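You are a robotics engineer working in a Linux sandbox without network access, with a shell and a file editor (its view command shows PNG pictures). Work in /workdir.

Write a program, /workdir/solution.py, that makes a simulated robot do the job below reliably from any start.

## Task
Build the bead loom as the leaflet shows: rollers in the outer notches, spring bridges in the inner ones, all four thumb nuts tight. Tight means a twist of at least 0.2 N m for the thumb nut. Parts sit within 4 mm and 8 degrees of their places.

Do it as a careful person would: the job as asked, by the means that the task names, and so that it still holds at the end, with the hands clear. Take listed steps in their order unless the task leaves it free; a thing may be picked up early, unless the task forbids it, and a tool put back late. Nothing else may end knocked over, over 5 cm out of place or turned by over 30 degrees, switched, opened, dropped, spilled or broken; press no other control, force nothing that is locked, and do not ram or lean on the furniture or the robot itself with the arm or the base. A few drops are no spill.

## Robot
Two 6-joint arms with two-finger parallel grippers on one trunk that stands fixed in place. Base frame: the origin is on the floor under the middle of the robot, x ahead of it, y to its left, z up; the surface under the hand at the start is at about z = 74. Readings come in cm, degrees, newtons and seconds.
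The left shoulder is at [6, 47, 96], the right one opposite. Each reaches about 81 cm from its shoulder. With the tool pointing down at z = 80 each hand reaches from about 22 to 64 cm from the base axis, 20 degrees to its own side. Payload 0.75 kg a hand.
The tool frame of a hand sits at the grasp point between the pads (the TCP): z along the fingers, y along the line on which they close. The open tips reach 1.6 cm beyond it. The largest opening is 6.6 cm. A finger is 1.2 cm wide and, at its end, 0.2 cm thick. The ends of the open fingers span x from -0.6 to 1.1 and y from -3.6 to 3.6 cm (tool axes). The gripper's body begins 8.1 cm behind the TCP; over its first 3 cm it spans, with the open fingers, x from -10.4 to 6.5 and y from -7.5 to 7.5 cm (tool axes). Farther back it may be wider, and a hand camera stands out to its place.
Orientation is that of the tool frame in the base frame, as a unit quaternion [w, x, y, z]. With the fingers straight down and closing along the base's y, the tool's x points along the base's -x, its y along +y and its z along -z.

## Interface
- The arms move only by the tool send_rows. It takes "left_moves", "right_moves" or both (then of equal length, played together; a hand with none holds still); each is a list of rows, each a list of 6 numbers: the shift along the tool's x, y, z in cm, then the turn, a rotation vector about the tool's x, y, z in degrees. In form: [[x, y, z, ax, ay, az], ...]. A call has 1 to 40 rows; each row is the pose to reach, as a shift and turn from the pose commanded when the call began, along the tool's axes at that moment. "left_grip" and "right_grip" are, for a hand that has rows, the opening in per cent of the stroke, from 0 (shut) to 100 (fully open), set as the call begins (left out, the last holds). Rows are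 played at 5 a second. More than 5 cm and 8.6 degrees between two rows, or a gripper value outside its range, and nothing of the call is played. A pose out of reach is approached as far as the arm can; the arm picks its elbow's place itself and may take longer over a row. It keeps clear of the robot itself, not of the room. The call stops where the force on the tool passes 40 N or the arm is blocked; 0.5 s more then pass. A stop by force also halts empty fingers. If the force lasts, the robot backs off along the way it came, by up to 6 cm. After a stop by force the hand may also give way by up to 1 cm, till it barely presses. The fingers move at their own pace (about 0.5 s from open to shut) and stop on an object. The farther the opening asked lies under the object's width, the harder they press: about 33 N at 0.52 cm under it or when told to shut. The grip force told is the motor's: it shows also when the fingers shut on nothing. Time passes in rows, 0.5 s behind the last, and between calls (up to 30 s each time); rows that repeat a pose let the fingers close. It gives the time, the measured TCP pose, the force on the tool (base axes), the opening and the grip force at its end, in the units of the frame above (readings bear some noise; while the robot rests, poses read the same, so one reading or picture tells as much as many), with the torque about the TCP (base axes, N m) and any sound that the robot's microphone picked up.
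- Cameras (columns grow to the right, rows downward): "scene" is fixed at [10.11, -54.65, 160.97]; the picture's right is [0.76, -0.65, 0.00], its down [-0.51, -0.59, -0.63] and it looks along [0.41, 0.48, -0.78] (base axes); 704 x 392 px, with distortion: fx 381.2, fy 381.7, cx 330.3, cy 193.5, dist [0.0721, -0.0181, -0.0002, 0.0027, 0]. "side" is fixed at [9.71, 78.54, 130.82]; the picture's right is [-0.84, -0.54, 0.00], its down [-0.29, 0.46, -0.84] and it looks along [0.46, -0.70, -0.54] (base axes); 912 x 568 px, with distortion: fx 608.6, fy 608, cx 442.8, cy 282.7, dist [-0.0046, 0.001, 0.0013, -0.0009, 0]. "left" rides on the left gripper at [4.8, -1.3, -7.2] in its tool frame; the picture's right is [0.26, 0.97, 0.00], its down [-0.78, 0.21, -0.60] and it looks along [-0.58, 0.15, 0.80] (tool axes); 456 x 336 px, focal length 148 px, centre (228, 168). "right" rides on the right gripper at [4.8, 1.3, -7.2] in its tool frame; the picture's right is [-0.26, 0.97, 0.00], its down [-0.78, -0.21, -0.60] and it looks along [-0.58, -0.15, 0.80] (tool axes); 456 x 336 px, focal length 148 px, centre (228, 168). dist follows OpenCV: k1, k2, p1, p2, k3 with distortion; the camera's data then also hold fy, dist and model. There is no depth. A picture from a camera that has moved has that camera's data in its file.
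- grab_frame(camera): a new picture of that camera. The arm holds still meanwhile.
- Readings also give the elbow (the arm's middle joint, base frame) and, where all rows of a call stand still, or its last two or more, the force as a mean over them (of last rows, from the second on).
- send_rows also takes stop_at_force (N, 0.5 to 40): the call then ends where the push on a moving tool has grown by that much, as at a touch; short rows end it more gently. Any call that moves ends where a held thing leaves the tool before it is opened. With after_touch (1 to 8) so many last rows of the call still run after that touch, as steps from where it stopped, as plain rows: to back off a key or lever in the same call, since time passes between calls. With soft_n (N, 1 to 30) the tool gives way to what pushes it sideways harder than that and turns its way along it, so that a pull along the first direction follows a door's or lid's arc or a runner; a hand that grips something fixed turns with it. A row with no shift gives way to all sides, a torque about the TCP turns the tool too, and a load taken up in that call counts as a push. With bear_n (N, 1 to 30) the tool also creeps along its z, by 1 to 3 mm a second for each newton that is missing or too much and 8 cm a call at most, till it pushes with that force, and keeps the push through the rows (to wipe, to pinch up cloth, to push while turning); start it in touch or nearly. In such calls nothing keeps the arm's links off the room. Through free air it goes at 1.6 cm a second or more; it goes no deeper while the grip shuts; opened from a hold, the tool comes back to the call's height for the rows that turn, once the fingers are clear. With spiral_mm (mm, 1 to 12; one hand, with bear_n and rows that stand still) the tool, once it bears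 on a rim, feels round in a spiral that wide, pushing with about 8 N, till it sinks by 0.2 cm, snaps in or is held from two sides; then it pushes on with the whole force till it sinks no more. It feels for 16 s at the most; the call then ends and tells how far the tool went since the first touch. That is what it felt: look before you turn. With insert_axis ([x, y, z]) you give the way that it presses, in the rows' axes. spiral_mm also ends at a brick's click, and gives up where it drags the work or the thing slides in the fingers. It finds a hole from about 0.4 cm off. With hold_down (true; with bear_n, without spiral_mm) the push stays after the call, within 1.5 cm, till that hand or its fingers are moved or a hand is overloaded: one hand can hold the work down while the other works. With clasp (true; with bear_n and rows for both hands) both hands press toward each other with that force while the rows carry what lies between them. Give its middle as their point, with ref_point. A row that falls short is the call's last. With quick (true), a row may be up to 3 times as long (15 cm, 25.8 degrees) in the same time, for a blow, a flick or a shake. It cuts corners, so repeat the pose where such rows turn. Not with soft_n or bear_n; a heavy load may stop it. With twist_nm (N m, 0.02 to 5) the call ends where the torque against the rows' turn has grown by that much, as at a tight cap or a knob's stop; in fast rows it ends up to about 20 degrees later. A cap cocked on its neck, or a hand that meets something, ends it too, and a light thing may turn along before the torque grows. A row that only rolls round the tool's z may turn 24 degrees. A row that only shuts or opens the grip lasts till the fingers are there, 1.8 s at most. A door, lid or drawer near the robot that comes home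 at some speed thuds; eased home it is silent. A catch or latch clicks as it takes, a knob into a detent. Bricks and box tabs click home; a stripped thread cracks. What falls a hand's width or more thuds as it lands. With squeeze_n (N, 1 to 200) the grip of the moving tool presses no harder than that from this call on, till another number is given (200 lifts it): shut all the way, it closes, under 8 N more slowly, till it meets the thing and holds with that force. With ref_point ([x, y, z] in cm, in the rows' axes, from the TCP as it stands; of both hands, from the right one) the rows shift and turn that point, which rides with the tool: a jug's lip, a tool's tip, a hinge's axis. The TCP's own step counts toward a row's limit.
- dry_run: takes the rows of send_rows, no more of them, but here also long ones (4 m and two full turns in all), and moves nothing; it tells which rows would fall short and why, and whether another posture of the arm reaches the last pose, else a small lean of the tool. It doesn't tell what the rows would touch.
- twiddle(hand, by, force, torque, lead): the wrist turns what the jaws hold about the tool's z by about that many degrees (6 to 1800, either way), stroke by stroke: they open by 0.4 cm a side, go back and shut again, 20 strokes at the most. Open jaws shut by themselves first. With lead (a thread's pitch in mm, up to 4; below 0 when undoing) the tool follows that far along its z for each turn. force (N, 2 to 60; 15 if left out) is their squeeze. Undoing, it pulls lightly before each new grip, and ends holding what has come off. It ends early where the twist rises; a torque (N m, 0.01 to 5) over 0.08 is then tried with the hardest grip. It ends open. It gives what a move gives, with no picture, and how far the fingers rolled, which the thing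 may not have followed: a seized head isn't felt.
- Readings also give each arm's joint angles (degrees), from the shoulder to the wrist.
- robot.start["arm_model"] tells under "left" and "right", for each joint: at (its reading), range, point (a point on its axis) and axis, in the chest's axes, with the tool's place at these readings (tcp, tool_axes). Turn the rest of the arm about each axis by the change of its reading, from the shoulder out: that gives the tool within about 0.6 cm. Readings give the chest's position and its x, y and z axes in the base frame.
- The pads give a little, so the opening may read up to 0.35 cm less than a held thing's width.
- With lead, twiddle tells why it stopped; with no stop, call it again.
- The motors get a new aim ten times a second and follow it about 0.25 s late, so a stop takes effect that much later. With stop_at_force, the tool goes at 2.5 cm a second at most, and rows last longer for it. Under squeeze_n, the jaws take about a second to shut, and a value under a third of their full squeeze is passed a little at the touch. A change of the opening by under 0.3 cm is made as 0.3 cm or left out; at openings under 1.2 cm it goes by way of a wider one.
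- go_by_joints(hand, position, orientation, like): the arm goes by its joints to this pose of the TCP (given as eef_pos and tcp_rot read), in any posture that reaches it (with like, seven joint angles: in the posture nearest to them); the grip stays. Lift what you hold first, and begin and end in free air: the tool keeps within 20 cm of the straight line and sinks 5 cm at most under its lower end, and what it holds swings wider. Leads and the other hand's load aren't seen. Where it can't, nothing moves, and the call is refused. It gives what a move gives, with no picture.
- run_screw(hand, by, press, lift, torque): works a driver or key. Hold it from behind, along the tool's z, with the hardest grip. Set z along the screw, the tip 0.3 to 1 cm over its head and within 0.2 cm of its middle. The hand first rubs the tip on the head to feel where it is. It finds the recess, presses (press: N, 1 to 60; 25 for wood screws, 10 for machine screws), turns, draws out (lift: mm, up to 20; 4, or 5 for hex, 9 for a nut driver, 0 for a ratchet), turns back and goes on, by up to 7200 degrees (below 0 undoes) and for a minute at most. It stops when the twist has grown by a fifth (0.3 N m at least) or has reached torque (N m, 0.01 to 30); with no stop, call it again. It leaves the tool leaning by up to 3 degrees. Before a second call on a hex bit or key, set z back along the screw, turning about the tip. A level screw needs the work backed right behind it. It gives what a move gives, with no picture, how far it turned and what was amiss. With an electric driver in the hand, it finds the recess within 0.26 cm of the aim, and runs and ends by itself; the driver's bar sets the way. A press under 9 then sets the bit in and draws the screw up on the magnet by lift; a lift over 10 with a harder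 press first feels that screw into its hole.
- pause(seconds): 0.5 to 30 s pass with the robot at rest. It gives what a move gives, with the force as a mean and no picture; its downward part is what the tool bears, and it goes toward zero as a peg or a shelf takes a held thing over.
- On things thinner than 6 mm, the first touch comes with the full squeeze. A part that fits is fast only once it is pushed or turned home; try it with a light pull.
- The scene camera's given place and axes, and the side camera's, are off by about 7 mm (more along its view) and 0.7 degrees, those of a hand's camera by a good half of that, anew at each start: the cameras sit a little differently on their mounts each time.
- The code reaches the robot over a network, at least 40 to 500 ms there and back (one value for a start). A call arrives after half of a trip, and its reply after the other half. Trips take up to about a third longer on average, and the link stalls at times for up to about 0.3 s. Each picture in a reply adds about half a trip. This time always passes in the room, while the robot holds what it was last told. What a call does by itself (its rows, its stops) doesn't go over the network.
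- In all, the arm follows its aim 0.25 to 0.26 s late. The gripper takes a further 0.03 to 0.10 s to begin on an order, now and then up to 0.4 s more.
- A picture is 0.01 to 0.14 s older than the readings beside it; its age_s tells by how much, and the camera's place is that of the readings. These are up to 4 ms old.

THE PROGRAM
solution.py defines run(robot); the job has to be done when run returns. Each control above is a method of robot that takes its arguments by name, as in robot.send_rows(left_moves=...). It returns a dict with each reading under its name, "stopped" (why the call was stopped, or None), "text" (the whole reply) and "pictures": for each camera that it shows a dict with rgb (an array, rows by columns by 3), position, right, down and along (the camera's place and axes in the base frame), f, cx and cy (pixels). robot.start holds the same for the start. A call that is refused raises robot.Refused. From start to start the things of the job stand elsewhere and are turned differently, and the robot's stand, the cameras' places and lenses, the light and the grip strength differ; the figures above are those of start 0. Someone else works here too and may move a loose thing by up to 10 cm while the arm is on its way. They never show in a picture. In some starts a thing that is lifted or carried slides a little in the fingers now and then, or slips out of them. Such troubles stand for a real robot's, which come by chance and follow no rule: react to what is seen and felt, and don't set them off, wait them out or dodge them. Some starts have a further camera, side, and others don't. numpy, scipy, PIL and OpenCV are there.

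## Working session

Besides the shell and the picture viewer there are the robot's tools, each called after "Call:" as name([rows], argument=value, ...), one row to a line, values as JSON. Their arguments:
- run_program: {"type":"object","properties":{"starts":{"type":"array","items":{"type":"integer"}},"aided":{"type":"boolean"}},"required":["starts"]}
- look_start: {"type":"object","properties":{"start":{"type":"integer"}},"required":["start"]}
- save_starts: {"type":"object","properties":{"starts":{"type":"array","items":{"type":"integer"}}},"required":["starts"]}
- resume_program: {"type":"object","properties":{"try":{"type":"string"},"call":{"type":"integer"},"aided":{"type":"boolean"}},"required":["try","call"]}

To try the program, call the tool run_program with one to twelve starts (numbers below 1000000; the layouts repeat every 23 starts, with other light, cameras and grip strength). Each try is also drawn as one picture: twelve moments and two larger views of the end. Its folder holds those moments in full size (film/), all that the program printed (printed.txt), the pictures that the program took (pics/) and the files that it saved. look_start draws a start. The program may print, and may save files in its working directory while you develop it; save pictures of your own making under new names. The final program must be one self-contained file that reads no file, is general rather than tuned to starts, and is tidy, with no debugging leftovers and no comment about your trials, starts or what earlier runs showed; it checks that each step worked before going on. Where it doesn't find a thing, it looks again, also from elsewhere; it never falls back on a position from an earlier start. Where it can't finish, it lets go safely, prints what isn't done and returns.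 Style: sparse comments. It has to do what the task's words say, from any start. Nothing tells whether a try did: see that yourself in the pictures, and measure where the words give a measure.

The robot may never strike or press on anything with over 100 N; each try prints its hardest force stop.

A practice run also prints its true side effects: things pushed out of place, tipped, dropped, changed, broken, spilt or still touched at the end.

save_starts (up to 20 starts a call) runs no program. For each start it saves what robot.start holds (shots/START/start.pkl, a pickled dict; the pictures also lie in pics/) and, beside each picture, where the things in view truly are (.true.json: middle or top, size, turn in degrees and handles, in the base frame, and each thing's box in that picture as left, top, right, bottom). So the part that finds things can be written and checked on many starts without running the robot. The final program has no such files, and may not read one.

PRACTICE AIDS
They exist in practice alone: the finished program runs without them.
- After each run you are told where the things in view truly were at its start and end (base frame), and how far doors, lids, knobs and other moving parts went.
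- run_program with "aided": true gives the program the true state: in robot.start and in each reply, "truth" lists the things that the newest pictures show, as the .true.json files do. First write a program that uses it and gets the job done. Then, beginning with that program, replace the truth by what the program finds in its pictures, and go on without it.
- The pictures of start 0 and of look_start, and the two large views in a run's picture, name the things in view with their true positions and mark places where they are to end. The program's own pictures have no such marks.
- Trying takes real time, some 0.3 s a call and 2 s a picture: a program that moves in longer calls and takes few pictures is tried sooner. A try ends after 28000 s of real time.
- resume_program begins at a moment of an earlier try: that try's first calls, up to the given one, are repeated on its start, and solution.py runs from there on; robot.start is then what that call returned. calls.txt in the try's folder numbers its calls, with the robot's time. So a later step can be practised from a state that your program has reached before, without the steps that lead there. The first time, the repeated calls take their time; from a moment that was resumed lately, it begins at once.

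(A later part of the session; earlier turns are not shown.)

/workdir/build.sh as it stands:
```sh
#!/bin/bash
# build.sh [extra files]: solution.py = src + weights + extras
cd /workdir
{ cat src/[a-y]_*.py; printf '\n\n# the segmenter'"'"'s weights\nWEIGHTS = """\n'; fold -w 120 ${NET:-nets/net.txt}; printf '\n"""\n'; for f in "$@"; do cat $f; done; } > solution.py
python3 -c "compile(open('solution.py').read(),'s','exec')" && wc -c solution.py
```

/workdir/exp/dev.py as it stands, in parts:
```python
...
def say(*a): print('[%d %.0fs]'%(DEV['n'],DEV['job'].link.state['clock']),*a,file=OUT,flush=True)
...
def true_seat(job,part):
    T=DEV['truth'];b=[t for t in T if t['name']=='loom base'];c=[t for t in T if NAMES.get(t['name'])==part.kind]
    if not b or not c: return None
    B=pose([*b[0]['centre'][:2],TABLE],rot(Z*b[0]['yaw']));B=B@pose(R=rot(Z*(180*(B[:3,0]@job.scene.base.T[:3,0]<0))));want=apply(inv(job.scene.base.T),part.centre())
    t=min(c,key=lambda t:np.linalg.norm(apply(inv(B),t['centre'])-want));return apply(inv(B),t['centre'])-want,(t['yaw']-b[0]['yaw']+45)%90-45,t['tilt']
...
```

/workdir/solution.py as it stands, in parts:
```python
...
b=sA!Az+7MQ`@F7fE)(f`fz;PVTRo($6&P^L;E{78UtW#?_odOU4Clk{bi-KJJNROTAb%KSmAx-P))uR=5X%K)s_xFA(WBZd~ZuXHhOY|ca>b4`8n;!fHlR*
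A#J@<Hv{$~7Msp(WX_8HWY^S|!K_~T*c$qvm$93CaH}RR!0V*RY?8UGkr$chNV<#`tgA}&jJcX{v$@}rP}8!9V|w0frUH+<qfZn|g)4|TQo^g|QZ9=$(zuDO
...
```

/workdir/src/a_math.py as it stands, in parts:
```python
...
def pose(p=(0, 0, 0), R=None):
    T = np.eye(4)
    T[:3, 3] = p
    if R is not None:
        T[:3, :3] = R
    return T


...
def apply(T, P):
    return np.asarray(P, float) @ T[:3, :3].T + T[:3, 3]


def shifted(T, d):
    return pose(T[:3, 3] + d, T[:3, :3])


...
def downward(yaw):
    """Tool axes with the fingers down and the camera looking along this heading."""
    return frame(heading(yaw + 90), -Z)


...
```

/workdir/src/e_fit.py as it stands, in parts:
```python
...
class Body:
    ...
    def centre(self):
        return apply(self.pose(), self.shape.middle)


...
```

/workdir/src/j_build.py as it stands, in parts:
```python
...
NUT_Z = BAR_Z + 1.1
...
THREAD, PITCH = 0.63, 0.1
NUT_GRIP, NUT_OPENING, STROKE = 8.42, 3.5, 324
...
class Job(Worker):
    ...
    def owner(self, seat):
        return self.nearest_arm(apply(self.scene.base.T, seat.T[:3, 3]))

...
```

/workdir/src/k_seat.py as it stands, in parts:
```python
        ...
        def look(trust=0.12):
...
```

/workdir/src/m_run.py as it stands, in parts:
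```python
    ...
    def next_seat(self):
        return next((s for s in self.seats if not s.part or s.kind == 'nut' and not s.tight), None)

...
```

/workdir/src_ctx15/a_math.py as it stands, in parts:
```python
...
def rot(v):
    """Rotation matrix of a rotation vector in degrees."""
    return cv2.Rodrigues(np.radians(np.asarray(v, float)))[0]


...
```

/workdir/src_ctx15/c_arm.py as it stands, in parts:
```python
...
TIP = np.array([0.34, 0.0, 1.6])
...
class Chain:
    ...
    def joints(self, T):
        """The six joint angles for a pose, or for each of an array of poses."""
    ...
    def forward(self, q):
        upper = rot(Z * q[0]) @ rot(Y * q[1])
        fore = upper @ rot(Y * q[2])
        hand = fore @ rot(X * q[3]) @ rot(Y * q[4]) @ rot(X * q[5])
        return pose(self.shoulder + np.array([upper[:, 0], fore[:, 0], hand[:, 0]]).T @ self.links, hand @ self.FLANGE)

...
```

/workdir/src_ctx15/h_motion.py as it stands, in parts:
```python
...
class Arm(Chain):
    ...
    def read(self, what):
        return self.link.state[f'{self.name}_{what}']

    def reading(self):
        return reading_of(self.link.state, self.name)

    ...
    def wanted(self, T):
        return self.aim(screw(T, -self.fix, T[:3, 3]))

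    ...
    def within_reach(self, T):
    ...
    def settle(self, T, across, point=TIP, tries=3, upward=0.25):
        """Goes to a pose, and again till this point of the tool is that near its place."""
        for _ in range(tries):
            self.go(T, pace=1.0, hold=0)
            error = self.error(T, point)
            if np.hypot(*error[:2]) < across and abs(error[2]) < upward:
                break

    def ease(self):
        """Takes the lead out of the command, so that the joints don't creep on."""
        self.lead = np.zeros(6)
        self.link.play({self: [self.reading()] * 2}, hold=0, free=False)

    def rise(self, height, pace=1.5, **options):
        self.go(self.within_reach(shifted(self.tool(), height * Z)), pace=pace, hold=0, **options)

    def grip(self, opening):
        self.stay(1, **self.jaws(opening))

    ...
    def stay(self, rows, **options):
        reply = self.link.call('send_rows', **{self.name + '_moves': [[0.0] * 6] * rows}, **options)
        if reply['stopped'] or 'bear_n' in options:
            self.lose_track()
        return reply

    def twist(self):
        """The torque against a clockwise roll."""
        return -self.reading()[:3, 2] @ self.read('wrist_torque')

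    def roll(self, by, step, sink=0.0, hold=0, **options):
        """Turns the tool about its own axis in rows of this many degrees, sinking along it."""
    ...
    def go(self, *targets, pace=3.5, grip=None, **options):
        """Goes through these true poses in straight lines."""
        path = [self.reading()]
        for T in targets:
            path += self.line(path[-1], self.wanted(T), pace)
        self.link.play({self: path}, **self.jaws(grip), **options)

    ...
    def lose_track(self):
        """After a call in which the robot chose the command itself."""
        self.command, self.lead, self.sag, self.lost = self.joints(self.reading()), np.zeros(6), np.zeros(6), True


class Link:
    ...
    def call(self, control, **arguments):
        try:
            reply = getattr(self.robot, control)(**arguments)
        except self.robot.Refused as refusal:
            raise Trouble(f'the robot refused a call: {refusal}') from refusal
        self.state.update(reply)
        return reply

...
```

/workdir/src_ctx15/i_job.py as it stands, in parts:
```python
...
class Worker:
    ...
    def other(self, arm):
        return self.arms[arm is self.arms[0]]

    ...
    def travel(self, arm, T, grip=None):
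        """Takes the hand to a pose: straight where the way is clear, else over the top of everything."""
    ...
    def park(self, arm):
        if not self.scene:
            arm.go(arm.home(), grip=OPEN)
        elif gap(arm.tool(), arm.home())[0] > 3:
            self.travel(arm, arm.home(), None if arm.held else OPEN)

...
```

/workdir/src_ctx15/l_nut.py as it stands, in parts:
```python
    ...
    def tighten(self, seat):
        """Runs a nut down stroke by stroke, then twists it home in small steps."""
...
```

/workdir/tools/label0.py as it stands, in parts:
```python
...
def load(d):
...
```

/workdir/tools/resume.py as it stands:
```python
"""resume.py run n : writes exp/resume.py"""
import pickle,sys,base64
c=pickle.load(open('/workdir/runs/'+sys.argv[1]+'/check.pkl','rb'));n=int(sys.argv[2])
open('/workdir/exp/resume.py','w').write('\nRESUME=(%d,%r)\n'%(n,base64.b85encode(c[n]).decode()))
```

View /workdir/view/a.png

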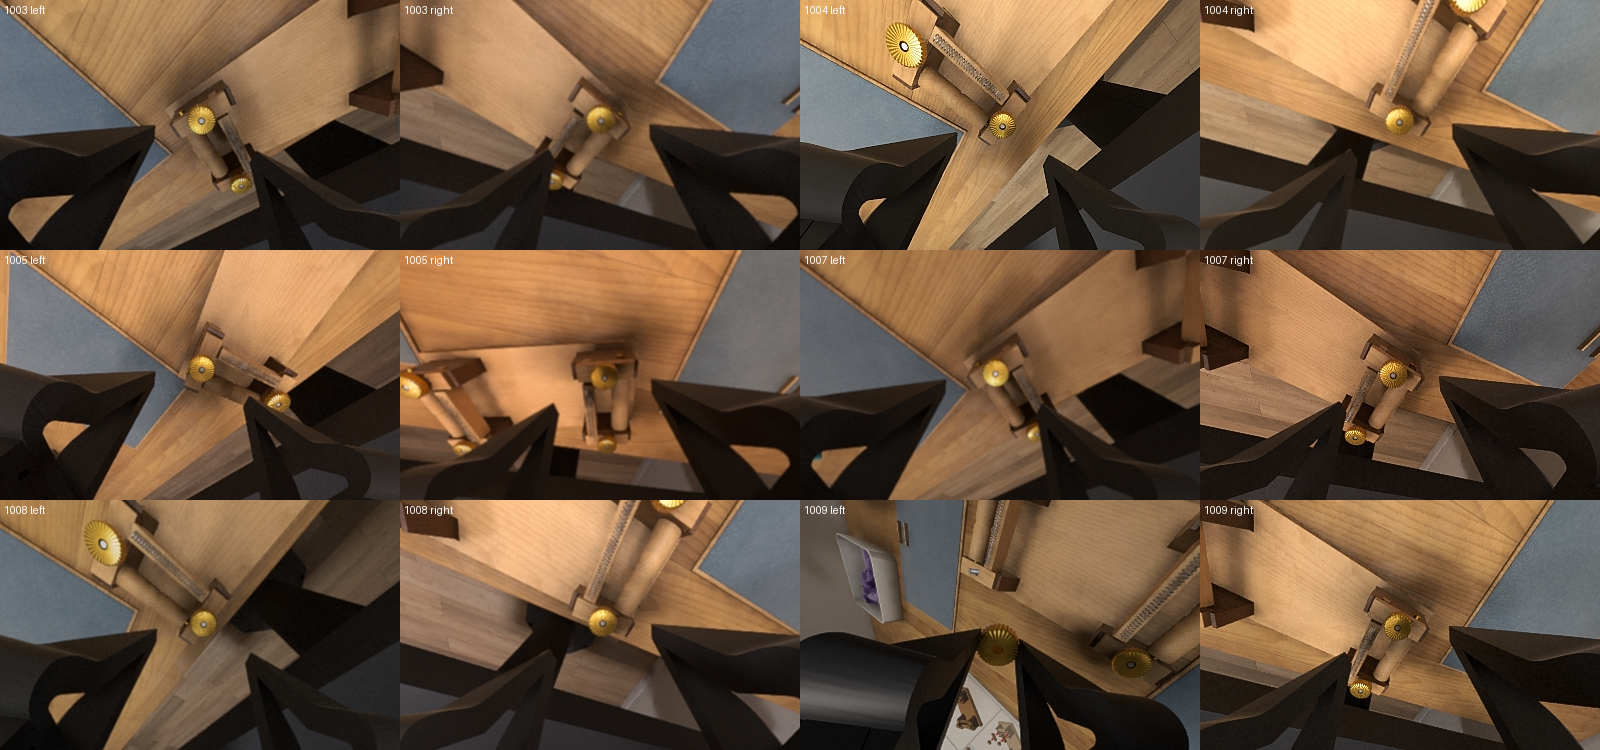

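```bash
cd /workdir && grep -n "checkpoint\| NUT " runs/044_start230/dev.txt | tail -9 | cut -c1-420; cat > exp/e15.py <<'E'


def _run(robot):
    J=self=Job(robot)
    seat=J.next_seat();J.tighten(seat)
    nut, stud = seat.part, seat.T[:3, 3] * [1, 1, 0]
    arm = self.owner(seat)
    def over(height, pad=0.08):
        tips = max(nut.T[2, 3] + 0.75, NUT_GRIP) + height
        T = pose(apply(self.scene.base.T, stud + (tips + TIP[2]) * Z), downward(0))
        return T @ pose(R=rot(Z * (-100 - arm.joints(arm.wanted(T))[5]))) @ pose(-pad * X)
    def let_go():
        arm.grip(NUT_OPENING);arm.rise(0.7);arm.roll(-100 - arm.joints(arm.reading())[5], 24)
    def regrip():
        self.look(arm, need_base=False);say('truth',true_seat(J,nut))
        arm.settle(over(0, 0.2), 0.12, TIP[2] * Z, 4, 0.16);arm.ease();arm.grip(0)
    def rd(tag):
        t=[]
        for _ in range(3): J.link.call('pause',seconds=0.5);t.append(arm.twist())
        say(tag,'q %.2f'%arm.joints(arm.reading())[5],'T %.3f'%np.mean(t),'F',arm.read('wrist_force'),arm.read('gripper_force'))
    self.travel(arm, arm.within_reach(over(2.5)), NUT_OPENING + 0.4);self.look(arm);arm.settle(over(1.2), 0.12, TIP[2] * Z)
    for s in (1,-1,1): arm.roll(3*s,3,hold=3);rd('free%d'%s)
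    regrip();rd('shut')
    for _ in range(8):
        arm.roll(1.5,3,hold=3);rd('up')
        if arm.twist()>.25: break
    for _ in range(6): arm.roll(-.15,3,hold=3);rd('back')
    for _ in range(6): arm.roll(.15,3,hold=3);rd('forth')
    let_go()
    for nm in (0.18,0.21,0.24,0.27):
        regrip();r=arm.roll(30,0.8,twist_nm=nm);say('STOP',nm,r['stopped']);rd('after');let_go()
    regrip()
    for _ in range(6): arm.roll(3,3,hold=3);rd('tighten')
    let_go();regrip()
    for _ in range(14): arm.roll(-2,3,hold=3);rd('undo')
    let_go();self.look(arm, need_base=False);say('truth',true_seat(J,nut))
E
```

```text
221:[789 1365s] NUT [-10.   -4.8] True [0.09, 0.05, 0.01, 0.04, 0.03, 0.04, 0.22, 0.21, 0.22, 0.16, 0.12, 0.12, 0.09, 0.03, 0.07, 0.14, 0.22, 0.34, 0.25, 0.21, 0.23, 0.22, 0.27, 0.24, 0.23, 0.21, 0.2, 0.13, 0.13, 0.04, 0.05, 0.17, 0.25, 0.31, 0.27, 0.23, 0.14, 0.23, 0.26, 0.23, 0.23, 0.14, 0.19, 0.11, 0.12, 0.03, 0.1, 0.19, 0.25, 0.27, 0.25] base moved [-0.08 -0.23 -0.82] truth (array([0.04, 9.59, 0.63]), -26.0, 0)
222:[789 1365s] checkpoint
228:[928 1590s] NUT [-10.    4.8] True [0.03, 0.03, 0.01, 0.06, 0.08, 0.06, 0.26, 0.25, 0.25, 0.19, 0.1, 0.1, 0.11, 0.06, 0.03, 0.05, 0.2, 0.23, 0.34, 0.2, 0.17, 0.13, 0.23, 0.31, 0.26, 0.25, 0.13, 0.17, 0.1, 0.09, 0.01, 0.07, 0.23, 0.23, 0.29, 0.22, 0.08, 0.19, 0.29, 0.25, 0.3, 0.24, 0.24, 0.08, 0.07, 0.11, 0.21, 0.18, 0.02, -0.02, -0.03] base moved [-1.85 -0.4  -4.76] truth (array([ 0.  , -0.02,  0.03]), -38.0, 0)
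229:[928 1590s] checkpoint
236:[959 1667s] checkpoint
247:[988 1713s] checkpoint
250:[1129 1945s] NUT [10.  -4.8] True [0.08, 0.02, 0.04, 0.03, 0.02, 0.0, 0.17, 0.16, 0.14, 0.07, 0.01, 0.04, 0.15, 0.27, 0.26, 0.22, 0.23, 0.06, 0.05, 0.09, 0.12, 0.13, 0.14, 0.1, 0.08, 0.05, 0.04, 0.15, 0.16, 0.31, 0.23, 0.16, 0.12, 0.1, 0.08, 0.08, 0.2, 0.17, 0.09, 0.12, 0.04, 0.02, 0.12, 0.21, 0.3, 0.29, 0.22, 0.25, -0.01, 0.06, 0.12] base moved [-0.49  0.6   2.33] truth (array([-0.03,  0.  ,  0.03]), 31.0, 0)
251:[1129 1945s] checkpoint
259:[1267 2167s] NUT [10.   4.8] True [0.02, 0.0, 0.02, 0.03, -0.01, 0.05, 0.19, 0.15, 0.15, 0.13, 0.08, 0.05, 0.09, 0.16, 0.23, 0.26, 0.28, 0.27, 0.24, 0.24, 0.01, 0.22, 0.28, 0.26, 0.25, 0.16, 0.04, 0.11, 0.19, 0.14, 0.19, -0.1, 0.03, 0.0, 0.03, -0.0, 0.02, 0.09, 0.05, 0.02, 0.0, -0.02, 0.04, -0.01, 0.05, 0.09, 0.03, 0.02, -0.03, -0.02, -0.06] base moved [-0.66  2.6  -2.09] truth (array([0.07, 0.01, 0.03]), -43.0, 
```

```bash
cd /workdir && python3 tools/resume.py 044_start230 1129; ./build.sh exp/resume.py exp/dev.py exp/e15.py
```

```text
351954 solution.py
```

Call:
resume_program(try="044_start230", call=1129, aided=true)

```text
start 230: the program ran to its end; ended at 2507 s after 399 calls; force stops 0; side effects: none; picture: runs/046_start230/film.png
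truly, at the start (base frame, cm): loom base middle [48.8, -2.3, 78.4], turned -98.0 degrees; warp roller middle [42.8, 45.1, 75.1], turned 106.0 degrees; spring bridge middle [51.5, 30.5, 76.3], turned 89.0 degrees; loom cheek middle [65.4, 29.9, 77.5], turned -178.0 degrees; clamp bar middle [58.2, 23.2, 75.3], turned -85.0 degrees; loom cheek middle [77.5, 36.8, 76.7], turned 108.0 degrees; clamp bar middle [54.7, 22.9, 75.3], turned 104.0 degrees; warp roller middle [41.5, -42.4, 75.6], turned -37.0 degrees; spring bridge middle [47.7, -26.1, 76.3], turned -159.0 degrees; loom cheek middle [64.0, -22.8, 77.5], turned -33.0 degrees; clamp bar middle [53.6, -24.1, 75.3], turned 66.0 degrees; loom cheek middle [63.1, -38.9, 77.5], turned -86.0 degrees; clamp bar middle [56.3, -37.7, 75.3], turned -38.0 degrees; thumb nut middle [42.4, 19.2, 75.3], turned 95.0 degrees; thumb nut middle [61.5, 34.6, 75.5], turned 115.0 degrees; thumb nut middle [40.6, -23.2, 74.8], turned -178.0 degrees
truly, at the end (base frame, cm): loom base middle [39.0, -1.1, 78.4], turned -100.0 degrees; warp roller middle [41.0, 10.5, 80.0], turned 80.0 degrees; spring bridge middle [40.3, 6.8, 81.1], turned 80.0 degrees; loom cheek middle [36.0, 9.5, 78.2], turned 80.0 degrees; clamp bar middle [45.5, 7.8, 81.0], turned -100.0 degrees; loom cheek middle [45.4, 7.8, 78.2], turned 80.0 degrees; clamp bar middle [36.0, 9.5, 81.0], turned 80.0 degrees; warp roller middle [36.8, -12.8, 80.0], turned -100.0 degrees; spring bridge middle [37.7, -9.1, 81.1], turned 80.0 degrees; loom cheek middle [41.9, -11.8, 78.2], turned 80.0 degrees; clamp bar middle [32.5, -10.1, 81.0], turned 80.0 degrees; loom cheek middle [32.5, -10.1, 78.2], turned -100.0 degrees; clamp bar middle [41.9, -11.9, 81.0], turned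 80.0 degrees; thumb nut middle [45.4, 7.9, 82.3], turned -159.0 degrees; thumb nut middle [36.0, 9.6, 82.3], turned 33.0 degrees; thumb nut middle [32.5, -10.1, 82.3], turned -137.0 degrees
seated ccccrrbbbbbbnnnn cpu 7 ['131268']
```

```bash
cd /workdir && cp final_v1.py solution.py; grep -v "head pan" runs/046_start230/dev.txt | cut -c1-330
```

```text
[1129 1945s] checkpoint
[1192 2057s]   > send_rows {'twist_nm': 0.15} | stopped in row 19 (left hand): the torque grew by the amount asked; the commanded pose is now the measured one
[1269 2171s]    seen nut [ 0.06  0.06 -0.   -0.23  0.23 -0.  ] 0.97 [28. 47.]
[1269 2171s] NUT [10.   4.8] True [0.05, 0.02, 0.03, 0.04, 0.02, 0.02, 0.3, 0.23, 0.24, 0.22, 0.16, 0.13, 0.07, 0.02, 0.18, 0.27, 0.3, 0.25, 0.23, 0.22, 0.15, 0.28, 0.22, 0.19, 0.18, 0.17, 0.14, 0.12, 0.05, 0.08, 0.18, 0.21, 0.3, 0.28, 0.17, 0.21, 0.2, 0.26, 0.28, 0.23, 0.2, 0.09, 0.14, 0.11, 0.02, 0.14, 0.17, 0.25, 0.22, 0.25, 
[1274 2179s]   > pause {'seconds': 0.5} | 
[1275 2180s]   > pause {'seconds': 0.5} | 
[1276 2181s]   > pause {'seconds': 0.5} | 
[1276 2181s] free1 q -97.27 T -0.035 F [-1.0, 1.7, 0.7] 0.1
[1278 2184s]   > pause {'seconds': 0.5} | 
[1279 2186s]   > pause {'seconds': 0.5} | 
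[1280 2187s]   > pause {'seconds': 0.5} | 
[1280 2187s] free-1 q -100.33 T -0.007 F [-0.4, 1.5, 1.0] 0.0
[1282 2190s]   > pause {'seconds': 0.5} | 
[1283 2191s]   > pause {'seconds': 0.5} | 
[1284 2192s]   > pause {'seconds': 0.5} | 
[1284 2192s] free1 q -97.41 T -0.021 F [-1.0, 1.7, 1.2] 0.0
[1285 2192s] truth (array([-0.03,  0.02,  0.03]), -45.0, 0)
[1292 2200s]   > pause {'seconds': 0.5} | 
[1293 2201s]   > pause {'seconds': 0.5} | 
[1294 2203s]   > pause {'seconds': 0.5} | 
[1294 2203s] shut q -99.98 T 0.033 F [1.7, -1.7, 3.2] 24.7
[1296 2205s]   > pause {'seconds': 0.5} | 
[1297 2207s]   > pause {'seconds': 0.5} | 
[1298 2208s]   > pause {'seconds': 0.5} | 
[1298 2208s] up q -99.24 T 0.143 F [-0.3, 0.3, 1.7] 25.1
[1300 2211s]   > pause {'seconds': 0.5} | 
[1301 2212s]   > pause {'seconds': 0.5} | 
[1302 2213s]   > pause {'seconds': 0.5} | 
[1302 2213s] up q -98.18 T 0.201 F [2.5, -2.9, 2.4] 25.5
[1304 2216s]   > pause {'seconds': 0.5} | 
[1305 2217s]   > pause {'seconds': 0.5} | 
[1306 2218s]   > pause {'seconds': 0.5} | 
[1306 2218s] up q -96.69 T 0.192 F [1.1, -3.0, 2.5] 25.0
[1308 2221s]   > pause {'seconds': 0.5} | 
[1309 2222s]   > pause {'seconds': 0.5} | 
[1310 2224s]   > pause {'seconds': 0.5} | 
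[1310 2224s] up q -95.41 T 0.218 F [-0.2, -0.9, 0.7] 24.6
[1312 2226s]   > pause {'seconds': 0.5} | 
[1313 2228s]   > pause {'seconds': 0.5} | 
[1314 2229s]   > pause {'seconds': 0.5} | 
[1314 2229s] up q -93.63 T 0.196 F [1.0, -3.2, 0.4] 25.0
[1316 2232s]   > pause {'seconds': 0.5} | 
[1317 2233s]   > pause {'seconds': 0.5} | 
[1318 2234s]   > pause {'seconds': 0.5} | 
[1318 2234s] up q -92.54 T 0.226 F [0.8, -1.3, 0.0] 24.7
[1320 2237s]   > pause {'seconds': 0.5} | 
[1321 2238s]   > pause {'seconds': 0.5} | 
[1322 2240s]   > pause {'seconds': 0.5} | 
[1322 2240s] up q -90.89 T 0.235 F [0.7, -1.5, 0.5] 24.9
[1324 2242s]   > pause {'seconds': 0.5} | 
[1325 2244s]   > pause {'seconds': 0.5} | 
[1326 2245s]   > pause {'seconds': 0.5} | 
[1326 2245s] up q -89.21 T 0.224 F [2.4, -3.0, 2.5] 25.1
[1328 2248s]   > pause {'seconds': 0.5} | 
[1329 2249s]   > pause {'seconds': 0.5} | 
[1330 2250s]   > pause {'seconds': 0.5} | 
[1330 2250s] back q -88.95 T 0.192 F [1.0, -2.9, 1.3] 25.4
[1332 2253s]   > pause {'seconds': 0.5} | 
[1333 2254s]   > pause {'seconds': 0.5} | 
[1334 2255s]   > pause {'seconds': 0.5} | 
[1334 2255s] back q -88.95 T 0.162 F [-1.4, -0.7, 2.0] 25.0
[1336 2258s]   > pause {'seconds': 0.5} | 
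[1337 2260s]   > pause {'seconds': 0.5} | 
[1338 2261s]   > pause {'seconds': 0.5} | 
[1338 2261s] back q -89.06 T 0.130 F [-1.4, -0.4, 1.6] 25.2
[1340 2264s]   > pause {'seconds': 0.5} | 
[1341 2265s]   > pause {'seconds': 0.5} | 
[1342 2266s]   > pause {'seconds': 0.5} | 
[1342 2266s] back q -89.05 T 0.123 F [-0.6, -0.8, 2.6] 24.7
[1344 2269s]   > pause {'seconds': 0.5} | 
[1345 2270s]   > pause {'seconds': 0.5} | 
[1346 2271s]   > pause {'seconds': 0.5} | 
[1346 2271s] back q -89.06 T 0.137 F [1.5, -2.0, 3.0] 25.0
[1348 2274s]   > pause {'seconds': 0.5} | 
[1349 2276s]   > pause {'seconds': 0.5} | 
[1350 2277s]   > pause {'seconds': 0.5} | 
[1350 2277s] back q -89.10 T 0.080 F [0.8, -3.1, 3.3] 25.0
[1352 2280s]   > pause {'seconds': 0.5} | 
[1353 2281s]   > pause {'seconds': 0.5} | 
[1354 2282s]   > pause {'seconds': 0.5} | 
[1354 2282s] forth q -89.21 T 0.083 F [1.1, -2.3, 2.7] 24.8
[1356 2285s]   > pause {'seconds': 0.5} | 
[1357 2286s]   > pause {'seconds': 0.5} | 
[1358 2287s]   > pause {'seconds': 0.5} | 
[1358 2287s] forth q -89.21 T 0.126 F [0.7, -3.9, 2.2] 24.4
[1360 2290s]   > pause {'seconds': 0.5} | 
[1361 2291s]   > pause {'seconds': 0.5} | 
[1362 2293s]   > pause {'seconds': 0.5} | 
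[1362 2293s] forth q -89.21 T 0.136 F [1.3, -2.7, 2.9] 24.9
[1364 2295s]   > pause {'seconds': 0.5} | 
[1365 2297s]   > pause {'seconds': 0.5} | 
[1366 2298s]   > pause {'seconds': 0.5} | 
[1366 2298s] forth q -89.20 T 0.160 F [2.4, -2.3, 2.6] 24.8
[1368 2301s]   > pause {'seconds': 0.5} | 
[1369 2302s]   > pause {'seconds': 0.5} | 
[1370 2303s]   > pause {'seconds': 0.5} | 
[1370 2303s] forth q -89.20 T 0.149 F [1.5, -3.4, 2.0] 24.7
[1372 2306s]   > pause {'seconds': 0.5} | 
[1373 2307s]   > pause {'seconds': 0.5} | 
[1374 2309s]   > pause {'seconds': 0.5} | 
[1374 2309s] forth q -89.20 T 0.165 F [-1.0, -0.6, 1.8] 24.9
[1378 2312s] truth (array([-0.02, -0.08,  0.03]), 40.0, 0)
[1384 2322s]   > send_rows {'twist_nm': 0.18} | stopped in row 11 (left hand): the torque grew by the amount asked; the commanded pose is now the measured one
[1384 2322s] STOP 0.18 stopped in row 11 (left hand): the torque grew by the amount asked; the commanded pose is now the measured one
[1385 2324s]   > pause {'seconds': 0.5} | 
[1386 2325s]   > pause {'seconds': 0.5} | 
[1387 2326s]   > pause {'seconds': 0.5} | 
[1387 2326s] after q -93.92 T 0.011 F [-1.2, 0.1, 0.0] 24.8
[1391 2329s] truth (array([ 0.08, -0.06,  0.03]), 40.0, 0)
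[1396 2338s]   > send_rows {'twist_nm': 0.21} | stopped in row 12 (left hand): the torque grew by the amount asked; the commanded pose is now the measured one
[1396 2338s] STOP 0.21 stopped in row 12 (left hand): the torque grew by the amount asked; the commanded pose is now the measured one
[1397 2339s]   > pause {'seconds': 0.5} | 
[1398 2340s]   > pause {'seconds': 0.5} | 
[1399 2342s]   > pause {'seconds': 0.5} | 
[1399 2342s] after q -93.02 T 0.009 F [-0.5, 1.1, 0.7] 25.0
[1403 2345s] truth (array([-0.  ,  0.11,  0.03]), 40.0, 0)
[1410 2356s]   > send_rows {'twist_nm': 0.24} | stopped in row 15 (left hand): the torque grew by the amount asked; the commanded pose is now the measured one
[1410 2356s] STOP 0.24 stopped in row 15 (left hand): the torque grew by the amount asked; the commanded pose is now the measured one
[1411 2358s]   > pause {'seconds': 0.5} | 
[1412 2359s]   > pause {'seconds': 0.5} | 
[1413 2360s]   > pause {'seconds': 0.5} | 
[1413 2360s] after q -91.00 T -0.032 F [-0.6, 0.8, -0.4] 24.7
[1417 2363s] truth (array([-0.  ,  0.11,  0.03]), 40.0, 0)
[1424 2376s]   > send_rows {'twist_nm': 0.27} | stopped in row 17 (left hand): the torque grew by the amount asked; the commanded pose is now the measured one
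[1424 2376s] STOP 0.27 stopped in row 17 (left hand): the torque grew by the amount asked; the commanded pose is now the measured one
[1425 2378s]   > pause {'seconds': 0.5} | 
[1426 2379s]   > pause {'seconds': 0.5} | 
[1427 2380s]   > pause {'seconds': 0.5} | 
[1427 2380s] after q -89.34 T 0.032 F [0.2, 0.0, -0.3] 24.7
[1431 2383s] truth (array([0.01, 0.01, 0.03]), 39.0, 0)
[1438 2392s]   > pause {'seconds': 0.5} | 
[1439 2393s]   > pause {'seconds': 0.5} | 
[1440 2394s]   > pause {'seconds': 0.5} | 
[1440 2394s] tighten q -97.00 T 0.067 F [-1.9, 2.5, 0.0] 24.7
[1442 2397s]   > pause {'seconds': 0.5} | 
[1443 2399s]   > pause {'seconds': 0.5} | 
[1444 2400s]   > pause {'seconds': 0.5} | 
[1444 2400s] tighten q -94.81 T 0.123 F [-2.5, 2.3, -0.6] 25.1
[1446 2403s]   > pause {'seconds': 0.5} | 
[1447 2404s]   > pause {'seconds': 0.5} | 
[1448 2405s]   > pause {'seconds': 0.5} | 
[1448 2405s] tighten q -92.46 T 0.187 F [-1.2, 0.8, 0.2] 24.5
[1450 2408s]   > pause {'seconds': 0.5} | 
[1451 2410s]   > pause {'seconds': 0.5} | 
[1452 2411s]   > pause {'seconds': 0.5} | 
[1452 2411s] tighten q -89.42 T 0.220 F [-2.5, 1.7, -0.6] 24.6
[1454 2414s]   > pause {'seconds': 0.5} | 
[1455 2415s]   > pause {'seconds': 0.5} | 
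[1456 2416s]   > pause {'seconds': 0.5} | 
[1456 2416s] tighten q -86.10 T 0.224 F [-0.8, 1.2, -0.1] 24.7
[1458 2419s]   > pause {'seconds': 0.5} | 
[1459 2420s]   > pause {'seconds': 0.5} | 
[1460 2422s]   > pause {'seconds': 0.5} | 
[1460 2422s] tighten q -83.34 T 0.207 F [0.4, 0.1, -0.4] 24.9
[1464 2425s] truth (array([-0.08, -0.  ,  0.03]), 38.0, 0)
[1470 2432s]   > pause {'seconds': 0.5} | 
[1471 2433s]   > pause {'seconds': 0.5} | 
[1472 2434s]   > pause {'seconds': 0.5} | 
[1472 2434s] undo q -100.62 T -0.192 F [-0.8, -0.7, 0.8] 25.1
[1474 2437s]   > pause {'seconds': 0.5} | 
[1475 2439s]   > pause {'seconds': 0.5} | 
[1476 2440s]   > pause {'seconds': 0.5} | 
[1476 2440s] undo q -102.43 T -0.134 F [-1.1, 1.1, 1.4] 24.9
[1478 2443s]   > pause {'seconds': 0.5} | 
[1479 2444s]   > pause {'seconds': 0.5} | 
[1480 2445s]   > pause {'seconds': 0.5} | 
[1480 2445s] undo q -104.56 T -0.161 F [0.0, 0.3, 0.9] 25.3
[1482 2448s]   > pause {'seconds': 0.5} | 
[1483 2449s]   > pause {'seconds': 0.5} | 
[1484 2450s]   > pause {'seconds': 0.5} | 
[1484 2450s] undo q -106.82 T -0.158 F [0.8, 0.3, 0.9] 25.0
[1486 2453s]   > pause {'seconds': 0.5} | 
[1487 2454s]   > pause {'seconds': 0.5} | 
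[1488 2456s]   > pause {'seconds': 0.5} | 
[1488 2456s] undo q -108.98 T -0.132 F [0.4, -0.7, 0.0] 25.2
[1490 2459s]   > pause {'seconds': 0.5} | 
[1491 2460s]   > pause {'seconds': 0.5} | 
[1492 2461s]   > pause {'seconds': 0.5} | 
[1492 2461s] undo q -111.11 T -0.129 F [0.5, -0.1, 0.8] 25.3
[1494 2464s]   > pause {'seconds': 0.5} | 
[1495 2465s]   > pause {'seconds': 0.5} | 
[1496 2466s]   > pause {'seconds': 0.5} | 
[1496 2466s] undo q -112.73 T -0.129 F [-0.1, -0.4, 1.1] 25.0
[1498 2469s]   > pause {'seconds': 0.5} | 
[1499 2470s]   > pause {'seconds': 0.5} | 
[1500 2472s]   > pause {'seconds': 0.5} | 
[1500 2472s] undo q -114.93 T -0.127 F [-0.5, -0.2, 0.0] 25.3
[1502 2474s]   > pause {'seconds': 0.5} | 
[1503 2476s]   > pause {'seconds': 0.5} | 
[1504 2477s]   > pause {'seconds': 0.5} | 
[1504 2477s] undo q -117.07 T -0.104 F [0.6, -0.7, 0.2] 24.4
[1506 2480s]   > pause {'seconds': 0.5} | 
[1507 2481s]   > pause {'seconds': 0.5} | 
[1508 2482s]   > pause {'seconds': 0.5} | 
[1508 2482s] undo q -118.92 T -0.066 F [-2.0, 1.5, -0.2] 24.8
[1510 2485s]   > pause {'seconds': 0.5} | 
[1511 2486s]   > pause {'seconds': 0.5} | 
[1512 2488s]   > pause {'seconds': 0.5} | 
[1512 2488s] undo q -121.27 T -0.056 F [0.4, -1.2, 0.2] 24.5
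[1514 2490s]   > pause {'seconds': 0.5} | 
[1515 2492s]   > pause {'seconds': 0.5} | 
[1516 2493s]   > pause {'seconds': 0.5} | 
[1516 2493s] undo q -123.62 T -0.046 F [-0.3, -1.0, 0.7] 25.2
[1518 2496s]   > pause {'seconds': 0.5} | 
[1519 2497s]   > pause {'seconds': 0.5} | 
[1520 2498s]   > pause {'seconds': 0.5} | 
[1520 2498s] undo q -125.38 T -0.058 F [0.1, -0.4, -0.1] 25.5
[1522 2501s]   > pause {'seconds': 0.5} | 
[1523 2502s]   > pause {'seconds': 0.5} | 
[1524 2503s]   > pause {'seconds': 0.5} | 
[1524 2503s] undo q -127.09 T -0.079 F [-0.2, -0.1, -0.9] 24.9
[1528 2507s] truth (array([0.01, 0.01, 0.03]), 43.0, 0)
```

```bash
cd /workdir
cat > exp/e15.py <<'E'


def _run(robot):
    J=self=Job(robot)
    seat=J.next_seat()
    nut, stud = seat.part, seat.T[:3, 3] * [1, 1, 0]
    arm = self.owner(seat)
    def over(height, pad=0.08, q=-162):
        tips = max(nut.T[2, 3] + 0.75, NUT_GRIP) + height
        T = pose(apply(self.scene.base.T, stud + (tips + TIP[2]) * Z), downward(0))
        return T @ pose(R=rot(Z * (q - arm.joints(arm.wanted(T))[5]))) @ pose(-pad * X)
    def let_go():
        arm.grip(NUT_OPENING);arm.rise(0.7);arm.roll(-162 - arm.joints(arm.reading())[5], 24)
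    def yaw():
        T=DEV['truth'];b=[t for t in T if t['name']=='loom base'][0];c=min([t for t in T if t['name']=='thumb nut'],key=lambda t:np.linalg.norm(np.array(t['centre'])-nut.centre()))
        return (c['yaw']-b['yaw'])%360,c['centre'][2],b['yaw']
    def regrip(pad=.2):
        self.look(arm, need_base=False);say('truth',yaw())
        arm.settle(over(0, pad), 0.12, TIP[2] * Z, 4, 0.16);arm.ease();arm.grip(0)
    def rd(tag,n=3):
        t=[arm.twist()]
        for _ in range(n): arm.stay(1);t.append(arm.twist())
        J.link.call('grab_frame',camera=arm.name)
        say(tag,'q %.2f'%arm.joints(arm.reading())[5],'T0 %.2f T %.3f'%(t[0],np.mean(t)),'open',arm.read('opening'),yaw())
    def sunk(by): nut.T = shifted(nut.T, max(-by, NUT_Z - nut.T[2, 3]) * Z)
    self.park(self.other(arm))
    self.travel(arm, arm.within_reach(over(2.5)), NUT_OPENING + 0.4);self.look(arm);arm.settle(over(1.2), 0.12, TIP[2] * Z)
    say(DEV['truth'][-1])
    for _ in range(9):
        regrip(.08)
        stopped = arm.roll(STROKE, 14, PITCH * STROKE / 360, twist_nm=0.15)['stopped']
        sunk(PITCH * STROKE / 360)
        if stopped: break
        let_go()
    rd('stopped');let_go();regrip();arm.grip(NUT_OPENING);arm.roll(90,14);arm.grip(0)
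    exec(EXP,{**globals(),**locals()})
    let_go()
EXP='''
for _ in range(30): arm.roll(-2.5,3,hold=1);rd('undo',2)
for _ in range(46): arm.roll(2.5,3,hold=1);rd('up',2)
'''
E
./build.sh exp/resume.py exp/dev.py exp/e15.py
```

```text
352167 solution.py
```

Call:
resume_program(try="044_start230", call=1129, aided=true)

```text
start 230: the program ran to its end; ended at 2340 s after 387 calls; force stops 0; side effects: none; picture: runs/047_start230/film.png
truly, at the start (base frame, cm): loom base middle [48.8, -2.3, 78.4], turned -98.0 degrees; warp roller middle [42.8, 45.1, 75.1], turned 106.0 degrees; spring bridge middle [51.5, 30.5, 76.3], turned 89.0 degrees; loom cheek middle [65.4, 29.9, 77.5], turned -178.0 degrees; clamp bar middle [58.2, 23.2, 75.3], turned -85.0 degrees; loom cheek middle [77.5, 36.8, 76.7], turned 108.0 degrees; clamp bar middle [54.7, 22.9, 75.3], turned 104.0 degrees; warp roller middle [41.5, -42.4, 75.6], turned -37.0 degrees; spring bridge middle [47.7, -26.1, 76.3], turned -159.0 degrees; loom cheek middle [64.0, -22.8, 77.5], turned -33.0 degrees; clamp bar middle [53.6, -24.1, 75.3], turned 66.0 degrees; loom cheek middle [63.1, -38.9, 77.5], turned -86.0 degrees; clamp bar middle [56.3, -37.7, 75.3], turned -38.0 degrees; thumb nut middle [42.4, 19.2, 75.3], turned 95.0 degrees; thumb nut middle [61.5, 34.6, 75.5], turned 115.0 degrees; thumb nut middle [40.6, -23.2, 74.8], turned -178.0 degrees
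truly, at the end (base frame, cm): loom base middle [39.4, -1.2, 78.4], turned -102.0 degrees; warp roller middle [41.7, 10.4, 80.0], turned 78.0 degrees; spring bridge middle [41.0, 6.8, 81.1], turned 78.0 degrees; loom cheek middle [36.7, 9.6, 78.2], turned 78.0 degrees; clamp bar middle [46.1, 7.6, 81.0], turned -102.0 degrees; loom cheek middle [46.1, 7.6, 78.2], turned 78.0 degrees; clamp bar middle [36.7, 9.6, 81.0], turned 78.0 degrees; warp roller middle [36.9, -12.7, 80.0], turned -102.0 degrees; spring bridge middle [37.8, -9.1, 81.1], turned 78.0 degrees; loom cheek middle [42.0, -11.9, 78.2], turned 78.0 degrees; clamp bar middle [32.7, -10.0, 81.0], turned 78.0 degrees; loom cheek middle [32.7, -10.0, 78.2], turned -102.0 degrees; clamp bar middle [42.0, -12.0, 81.0], turned 78.0 degrees; thumb nut middle [46.1, 7.7, 82.3], turned -160.0 degrees; thumb nut middle [36.7, 9.6, 82.3], turned 41.0 degrees; thumb nut middle [32.6, -10.0, 82.3], turned -138.0 degrees
seated ccccrrbbbbbbnnnn cpu 3 ['131504']
```

```bash
cd /workdir && cp final_v1.py solution.py; grep -v "head pan" runs/047_start230/dev.txt | cut -c1-330
```

```text
[1134 1953s] {'name': 'thumb nut', 'centre': [32.4, -10.3, 82.3], 'size': [2.6, 2.6, 1.4], 'yaw': -136.0, 'tilt': 0, 'foot_top_z': [81.6, 83.0]}
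[1135 1953s] truth (146.0, 82.9, -99.0)
[1144 1969s] truth (181.0, 82.8, -99.0)
[1153 1985s] truth (218.0, 82.7, -99.0)
[1161 2000s] truth (261.0, 82.6, -99.0)
[1172 2017s] truth (294.0, 82.5, -99.0)
[1181 2033s] truth (329.0, 82.4, -99.0)
[1190 2049s] truth (5.0, 82.3, -99.0)
[1194 2057s]   > send_rows {'twist_nm': 0.15} | stopped in row 19 (left hand): the torque grew by the amount asked; the commanded pose is now the measured one
[1198 2060s] stopped q 73.17 T0 -0.14 T -0.108 open 2.43 (142.0, 82.3, -99.0)
[1202 2066s] truth (142.0, 82.3, -99.0)
[1213 2078s] undo q -73.83 T0 -0.07 T -0.058 open 2.43 (142.0, 82.3, -99.0)
[1217 2081s] undo q -76.25 T0 -0.09 T -0.100 open 2.43 (143.0, 82.3, -99.0)
[1221 2084s] undo q -78.19 T0 -0.17 T -0.143 open 2.43 (143.0, 82.3, -99.0)
[1225 2088s] undo q -80.74 T0 -0.21 T -0.180 open 2.43 (144.0, 82.3, -99.0)
[1229 2091s] undo q -82.93 T0 -0.22 T -0.170 open 2.43 (144.0, 82.3, -99.0)
[1233 2095s] undo q -85.79 T0 -0.22 T -0.205 open 2.43 (147.0, 82.3, -99.0)
[1237 2098s] undo q -88.29 T0 -0.20 T -0.156 open 2.43 (149.0, 82.3, -99.0)
[1241 2102s] undo q -91.03 T0 -0.13 T -0.130 open 2.43 (152.0, 82.3, -99.0)
[1245 2105s] undo q -93.62 T0 -0.15 T -0.131 open 2.43 (155.0, 82.3, -99.0)
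[1249 2108s] undo q -96.14 T0 -0.09 T -0.098 open 2.43 (157.0, 82.3, -99.0)
[1253 2112s] undo q -98.54 T0 -0.13 T -0.107 open 2.43 (160.0, 82.3, -99.0)
[1257 2115s] undo q -101.31 T0 -0.06 T -0.062 open 2.43 (163.0, 82.3, -99.0)
[1261 2119s] undo q -104.03 T0 -0.05 T -0.084 open 2.43 (165.0, 82.3, -99.0)
[1265 2122s] undo q -106.46 T0 -0.08 T -0.073 open 2.43 (168.0, 82.3, -99.0)
[1269 2126s] undo q -109.12 T0 0.01 T -0.028 open 2.43 (171.0, 82.3, -99.0)
[1273 2129s] undo q -111.36 T0 -0.04 T -0.058 open 2.43 (173.0, 82.3, -99.0)
[1277 2132s] undo q -114.37 T0 -0.02 T -0.035 open 2.43 (176.0, 82.3, -99.0)
[1281 2136s] undo q -116.62 T0 -0.04 T -0.046 open 2.43 (178.0, 82.3, -99.0)
[1285 2139s] undo q -118.72 T0 -0.08 T -0.051 open 2.43 (180.0, 82.3, -99.0)
[1289 2143s] undo q -121.47 T0 -0.04 T -0.044 open 2.43 (183.0, 82.3, -99.0)
[1293 2146s] undo q -123.81 T0 -0.03 T -0.045 open 2.43 (185.0, 82.3, -99.0)
[1297 2150s] undo q -126.48 T0 -0.07 T -0.043 open 2.43 (188.0, 82.3, -99.0)
[1301 2153s] undo q -128.78 T0 -0.06 T -0.045 open 2.43 (191.0, 82.3, -99.0)
[1305 2156s] undo q -131.67 T0 -0.02 T -0.035 open 2.43 (194.0, 82.3, -99.0)
[1309 2160s] undo q -133.87 T0 -0.04 T -0.061 open 2.43 (196.0, 82.3, -99.0)
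[1313 2163s] undo q -136.93 T0 -0.01 T -0.039 open 2.43 (199.0, 82.3, -99.0)
[1317 2167s] undo q -139.00 T0 -0.04 T -0.050 open 2.43 (201.0, 82.3, -99.0)
[1321 2170s] undo q -141.68 T0 0.01 T -0.016 open 2.43 (204.0, 82.3, -99.0)
[1325 2173s] undo q -143.90 T0 -0.02 T -0.059 open 2.43 (206.0, 82.3, -99.0)
[1329 2177s] undo q -146.94 T0 0.02 T 0.007 open 2.43 (209.0, 82.3, -99.0)
[1333 2180s] up q -144.95 T0 0.02 T 0.055 open 2.43 (207.0, 82.3, -99.0)
[1337 2184s] up q -142.65 T0 0.04 T 0.057 open 2.43 (205.0, 82.3, -99.0)
[1341 2187s] up q -139.88 T0 0.06 T 0.047 open 2.43 (202.0, 82.3, -99.0)
[1345 2190s] up q -137.78 T0 0.05 T 0.074 open 2.43 (200.0, 82.3, -99.0)
[1349 2194s] up q -134.89 T0 0.07 T 0.050 open 2.43 (197.0, 82.3, -99.0)
[1353 2197s] up q -132.58 T0 0.05 T 0.047 open 2.43 (195.0, 82.3, -99.0)
[1357 2201s] up q -130.13 T0 0.06 T 0.071 open 2.43 (193.0, 82.3, -99.0)
[1361 2204s] up q -127.48 T0 0.04 T 0.045 open 2.43 (190.0, 82.3, -99.0)
[1365 2208s] up q -125.36 T0 0.03 T 0.051 open 2.43 (188.0, 82.3, -99.0)
[1369 2211s] up q -122.52 T0 0.02 T 0.062 open 2.43 (185.0, 82.3, -99.0)
[1373 2214s] up q -119.93 T0 0.01 T 0.042 open 2.43 (183.0, 82.3, -99.0)
[1377 2218s] up q -117.43 T0 0.05 T 0.046 open 2.43 (180.0, 82.3, -99.0)
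[1381 2221s] up q -114.88 T0 0.01 T 0.049 open 2.43 (178.0, 82.3, -99.0)
[1385 2225s] up q -112.82 T0 0.04 T 0.042 open 2.43 (175.0, 82.3, -99.0)
[1389 2228s] up q -109.79 T0 0.08 T 0.063 open 2.43 (173.0, 82.3, -99.0)
[1393 2232s] up q -107.50 T0 0.06 T 0.067 open 2.43 (170.0, 82.3, -99.0)
[1397 2235s] up q -105.09 T0 0.05 T 0.061 open 2.43 (168.0, 82.3, -99.0)
[1401 2238s] up q -102.87 T0 0.08 T 0.084 open 2.43 (166.0, 82.3, -99.0)
[1405 2242s] up q -100.26 T0 0.11 T 0.079 open 2.43 (163.0, 82.3, -99.0)
[1409 2245s] up q -97.66 T0 0.06 T 0.074 open 2.43 (161.0, 82.3, -99.0)
[1413 2249s] up q -95.48 T0 0.13 T 0.103 open 2.43 (158.0, 82.3, -99.0)
[1417 2252s] up q -93.07 T0 0.13 T 0.116 open 2.43 (156.0, 82.3, -99.0)
[1421 2255s] up q -90.42 T0 0.18 T 0.146 open 2.43 (154.0, 82.3, -99.0)
[1425 2259s] up q -88.43 T0 0.16 T 0.132 open 2.43 (153.0, 82.3, -99.0)
[1429 2262s] up q -85.78 T0 0.16 T 0.164 open 2.43 (151.0, 82.3, -99.0)
[1433 2266s] up q -83.26 T0 0.18 T 0.168 open 2.43 (149.0, 82.3, -99.0)
[1437 2269s] up q -81.08 T0 0.22 T 0.190 open 2.43 (148.0, 82.3, -99.0)
[1441 2273s] up q -78.58 T0 0.18 T 0.190 open 2.43 (146.0, 82.3, -99.0)
[1445 2276s] up q -76.37 T0 0.23 T 0.208 open 2.43 (145.0, 82.3, -99.0)
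[1449 2280s] up q -73.72 T0 0.30 T 0.231 open 2.43 (144.0, 82.3, -99.0)
[1453 2283s] up q -71.20 T0 0.22 T 0.196 open 2.47 (143.0, 82.3, -99.0)
[1457 2286s] up q -68.27 T0 0.20 T 0.192 open 2.47 (143.0, 82.3, -99.0)
[1461 2290s] up q -65.74 T0 0.18 T 0.167 open 2.47 (143.0, 82.3, -99.0)
[1465 2294s] up q -62.29 T0 0.07 T 0.048 open 2.43 (142.0, 82.3, -99.0)
[1469 2297s] up q -60.29 T0 0.08 T 0.098 open 2.39 (142.0, 82.3, -99.0)
[1473 2300s] up q -57.56 T0 0.13 T 0.092 open 2.39 (142.0, 82.3, -99.0)
[1477 2304s] up q -55.56 T0 0.20 T 0.188 open 2.36 (142.0, 82.3, -99.0)
[1481 2307s] up q -53.15 T0 0.14 T 0.142 open 2.36 (142.0, 82.3, -99.0)
[1485 2310s] up q -50.89 T0 0.26 T 0.218 open 2.36 (142.0, 82.3, -99.0)
[1486 2312s]   > send_rows {} | stopped in row 2 (left hand): the held thing left the tool; the commanded pose is now the measured one
[1489 2314s] up q -47.05 T0 -0.02 T -0.017 open 0.0 (143.0, 82.3, -102.0)
[1493 2318s] up q -44.87 T0 0.02 T 0.020 open 0.0 (143.0, 82.3, -102.0)
[1497 2321s] up q -42.65 T0 0.05 T 0.041 open 0.0 (143.0, 82.3, -102.0)
[1501 2325s] up q -40.33 T0 0.02 T 0.035 open 0.0 (143.0, 82.3, -102.0)
[1505 2328s] up q -37.85 T0 0.08 T 0.069 open 0.0 (143.0, 82.3, -102.0)
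[1509 2332s] up q -35.40 T0 0.02 T 0.037 open 0.0 (143.0, 82.3, -102.0)
[1513 2335s] up q -32.70 T0 0.03 T 0.039 open 0.0 (143.0, 82.3, -102.0)
```

```bash
cd /workdir
python3 - <<'E'
s=open('exp/e15.py').read()
s=s[:s.index("    rd('stopped')")]+'''    let_go()
    def spin(by,step,pad,hold=0,**k):
        n=int(abs(by)/step+.99)
        rows=[[0,0,0,0,0,float(by*t)] for t in np.minimum(np.arange(1,n+hold+1)/n,1)]
        r=J.link.call('send_rows',**{arm.name+'_moves':rows},ref_point=[pad,0,0],**k)
        arm.command=arm.joints(arm.forward(arm.command)@pose(pad*X,rot(Z*by))@pose(-pad*X))
        if r['stopped']: arm.lose_track()
    def undo():
        for _ in range(3):
            J.link.call('grab_frame',camera=arm.name)
            if yaw()[0]>148: return
            self.look(arm, need_base=False);arm.go(over(.7,.3,-90));arm.settle(over(0,.3,-90),0.12,TIP[2]*Z,4,0.16);arm.ease();arm.grip(0);spin(-40,14,.3);let_go()
    for by,step,pad in [(70,3,.3),(70,7,.3),(70,14,.3),(72,24,.3),(70,1.8,.3)]:
        undo()
        for k in range(2):
            regrip(pad);spin(by if k==0 else 48,step,pad);rd('SPIN %s'%((by,step,pad),),0);let_go()
    undo();regrip(.3)
    for k in range(2):
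        J.link.call('twiddle',hand=arm.name,by=90,force=60,torque=0.35);arm.lose_track();rd('TWIDDLE',0)
    let_go()
'''
open('exp/e15.py','w').write(s)
E
./build.sh exp/resume.py exp/dev.py exp/e15.py
```

```text
352977 solution.py
```

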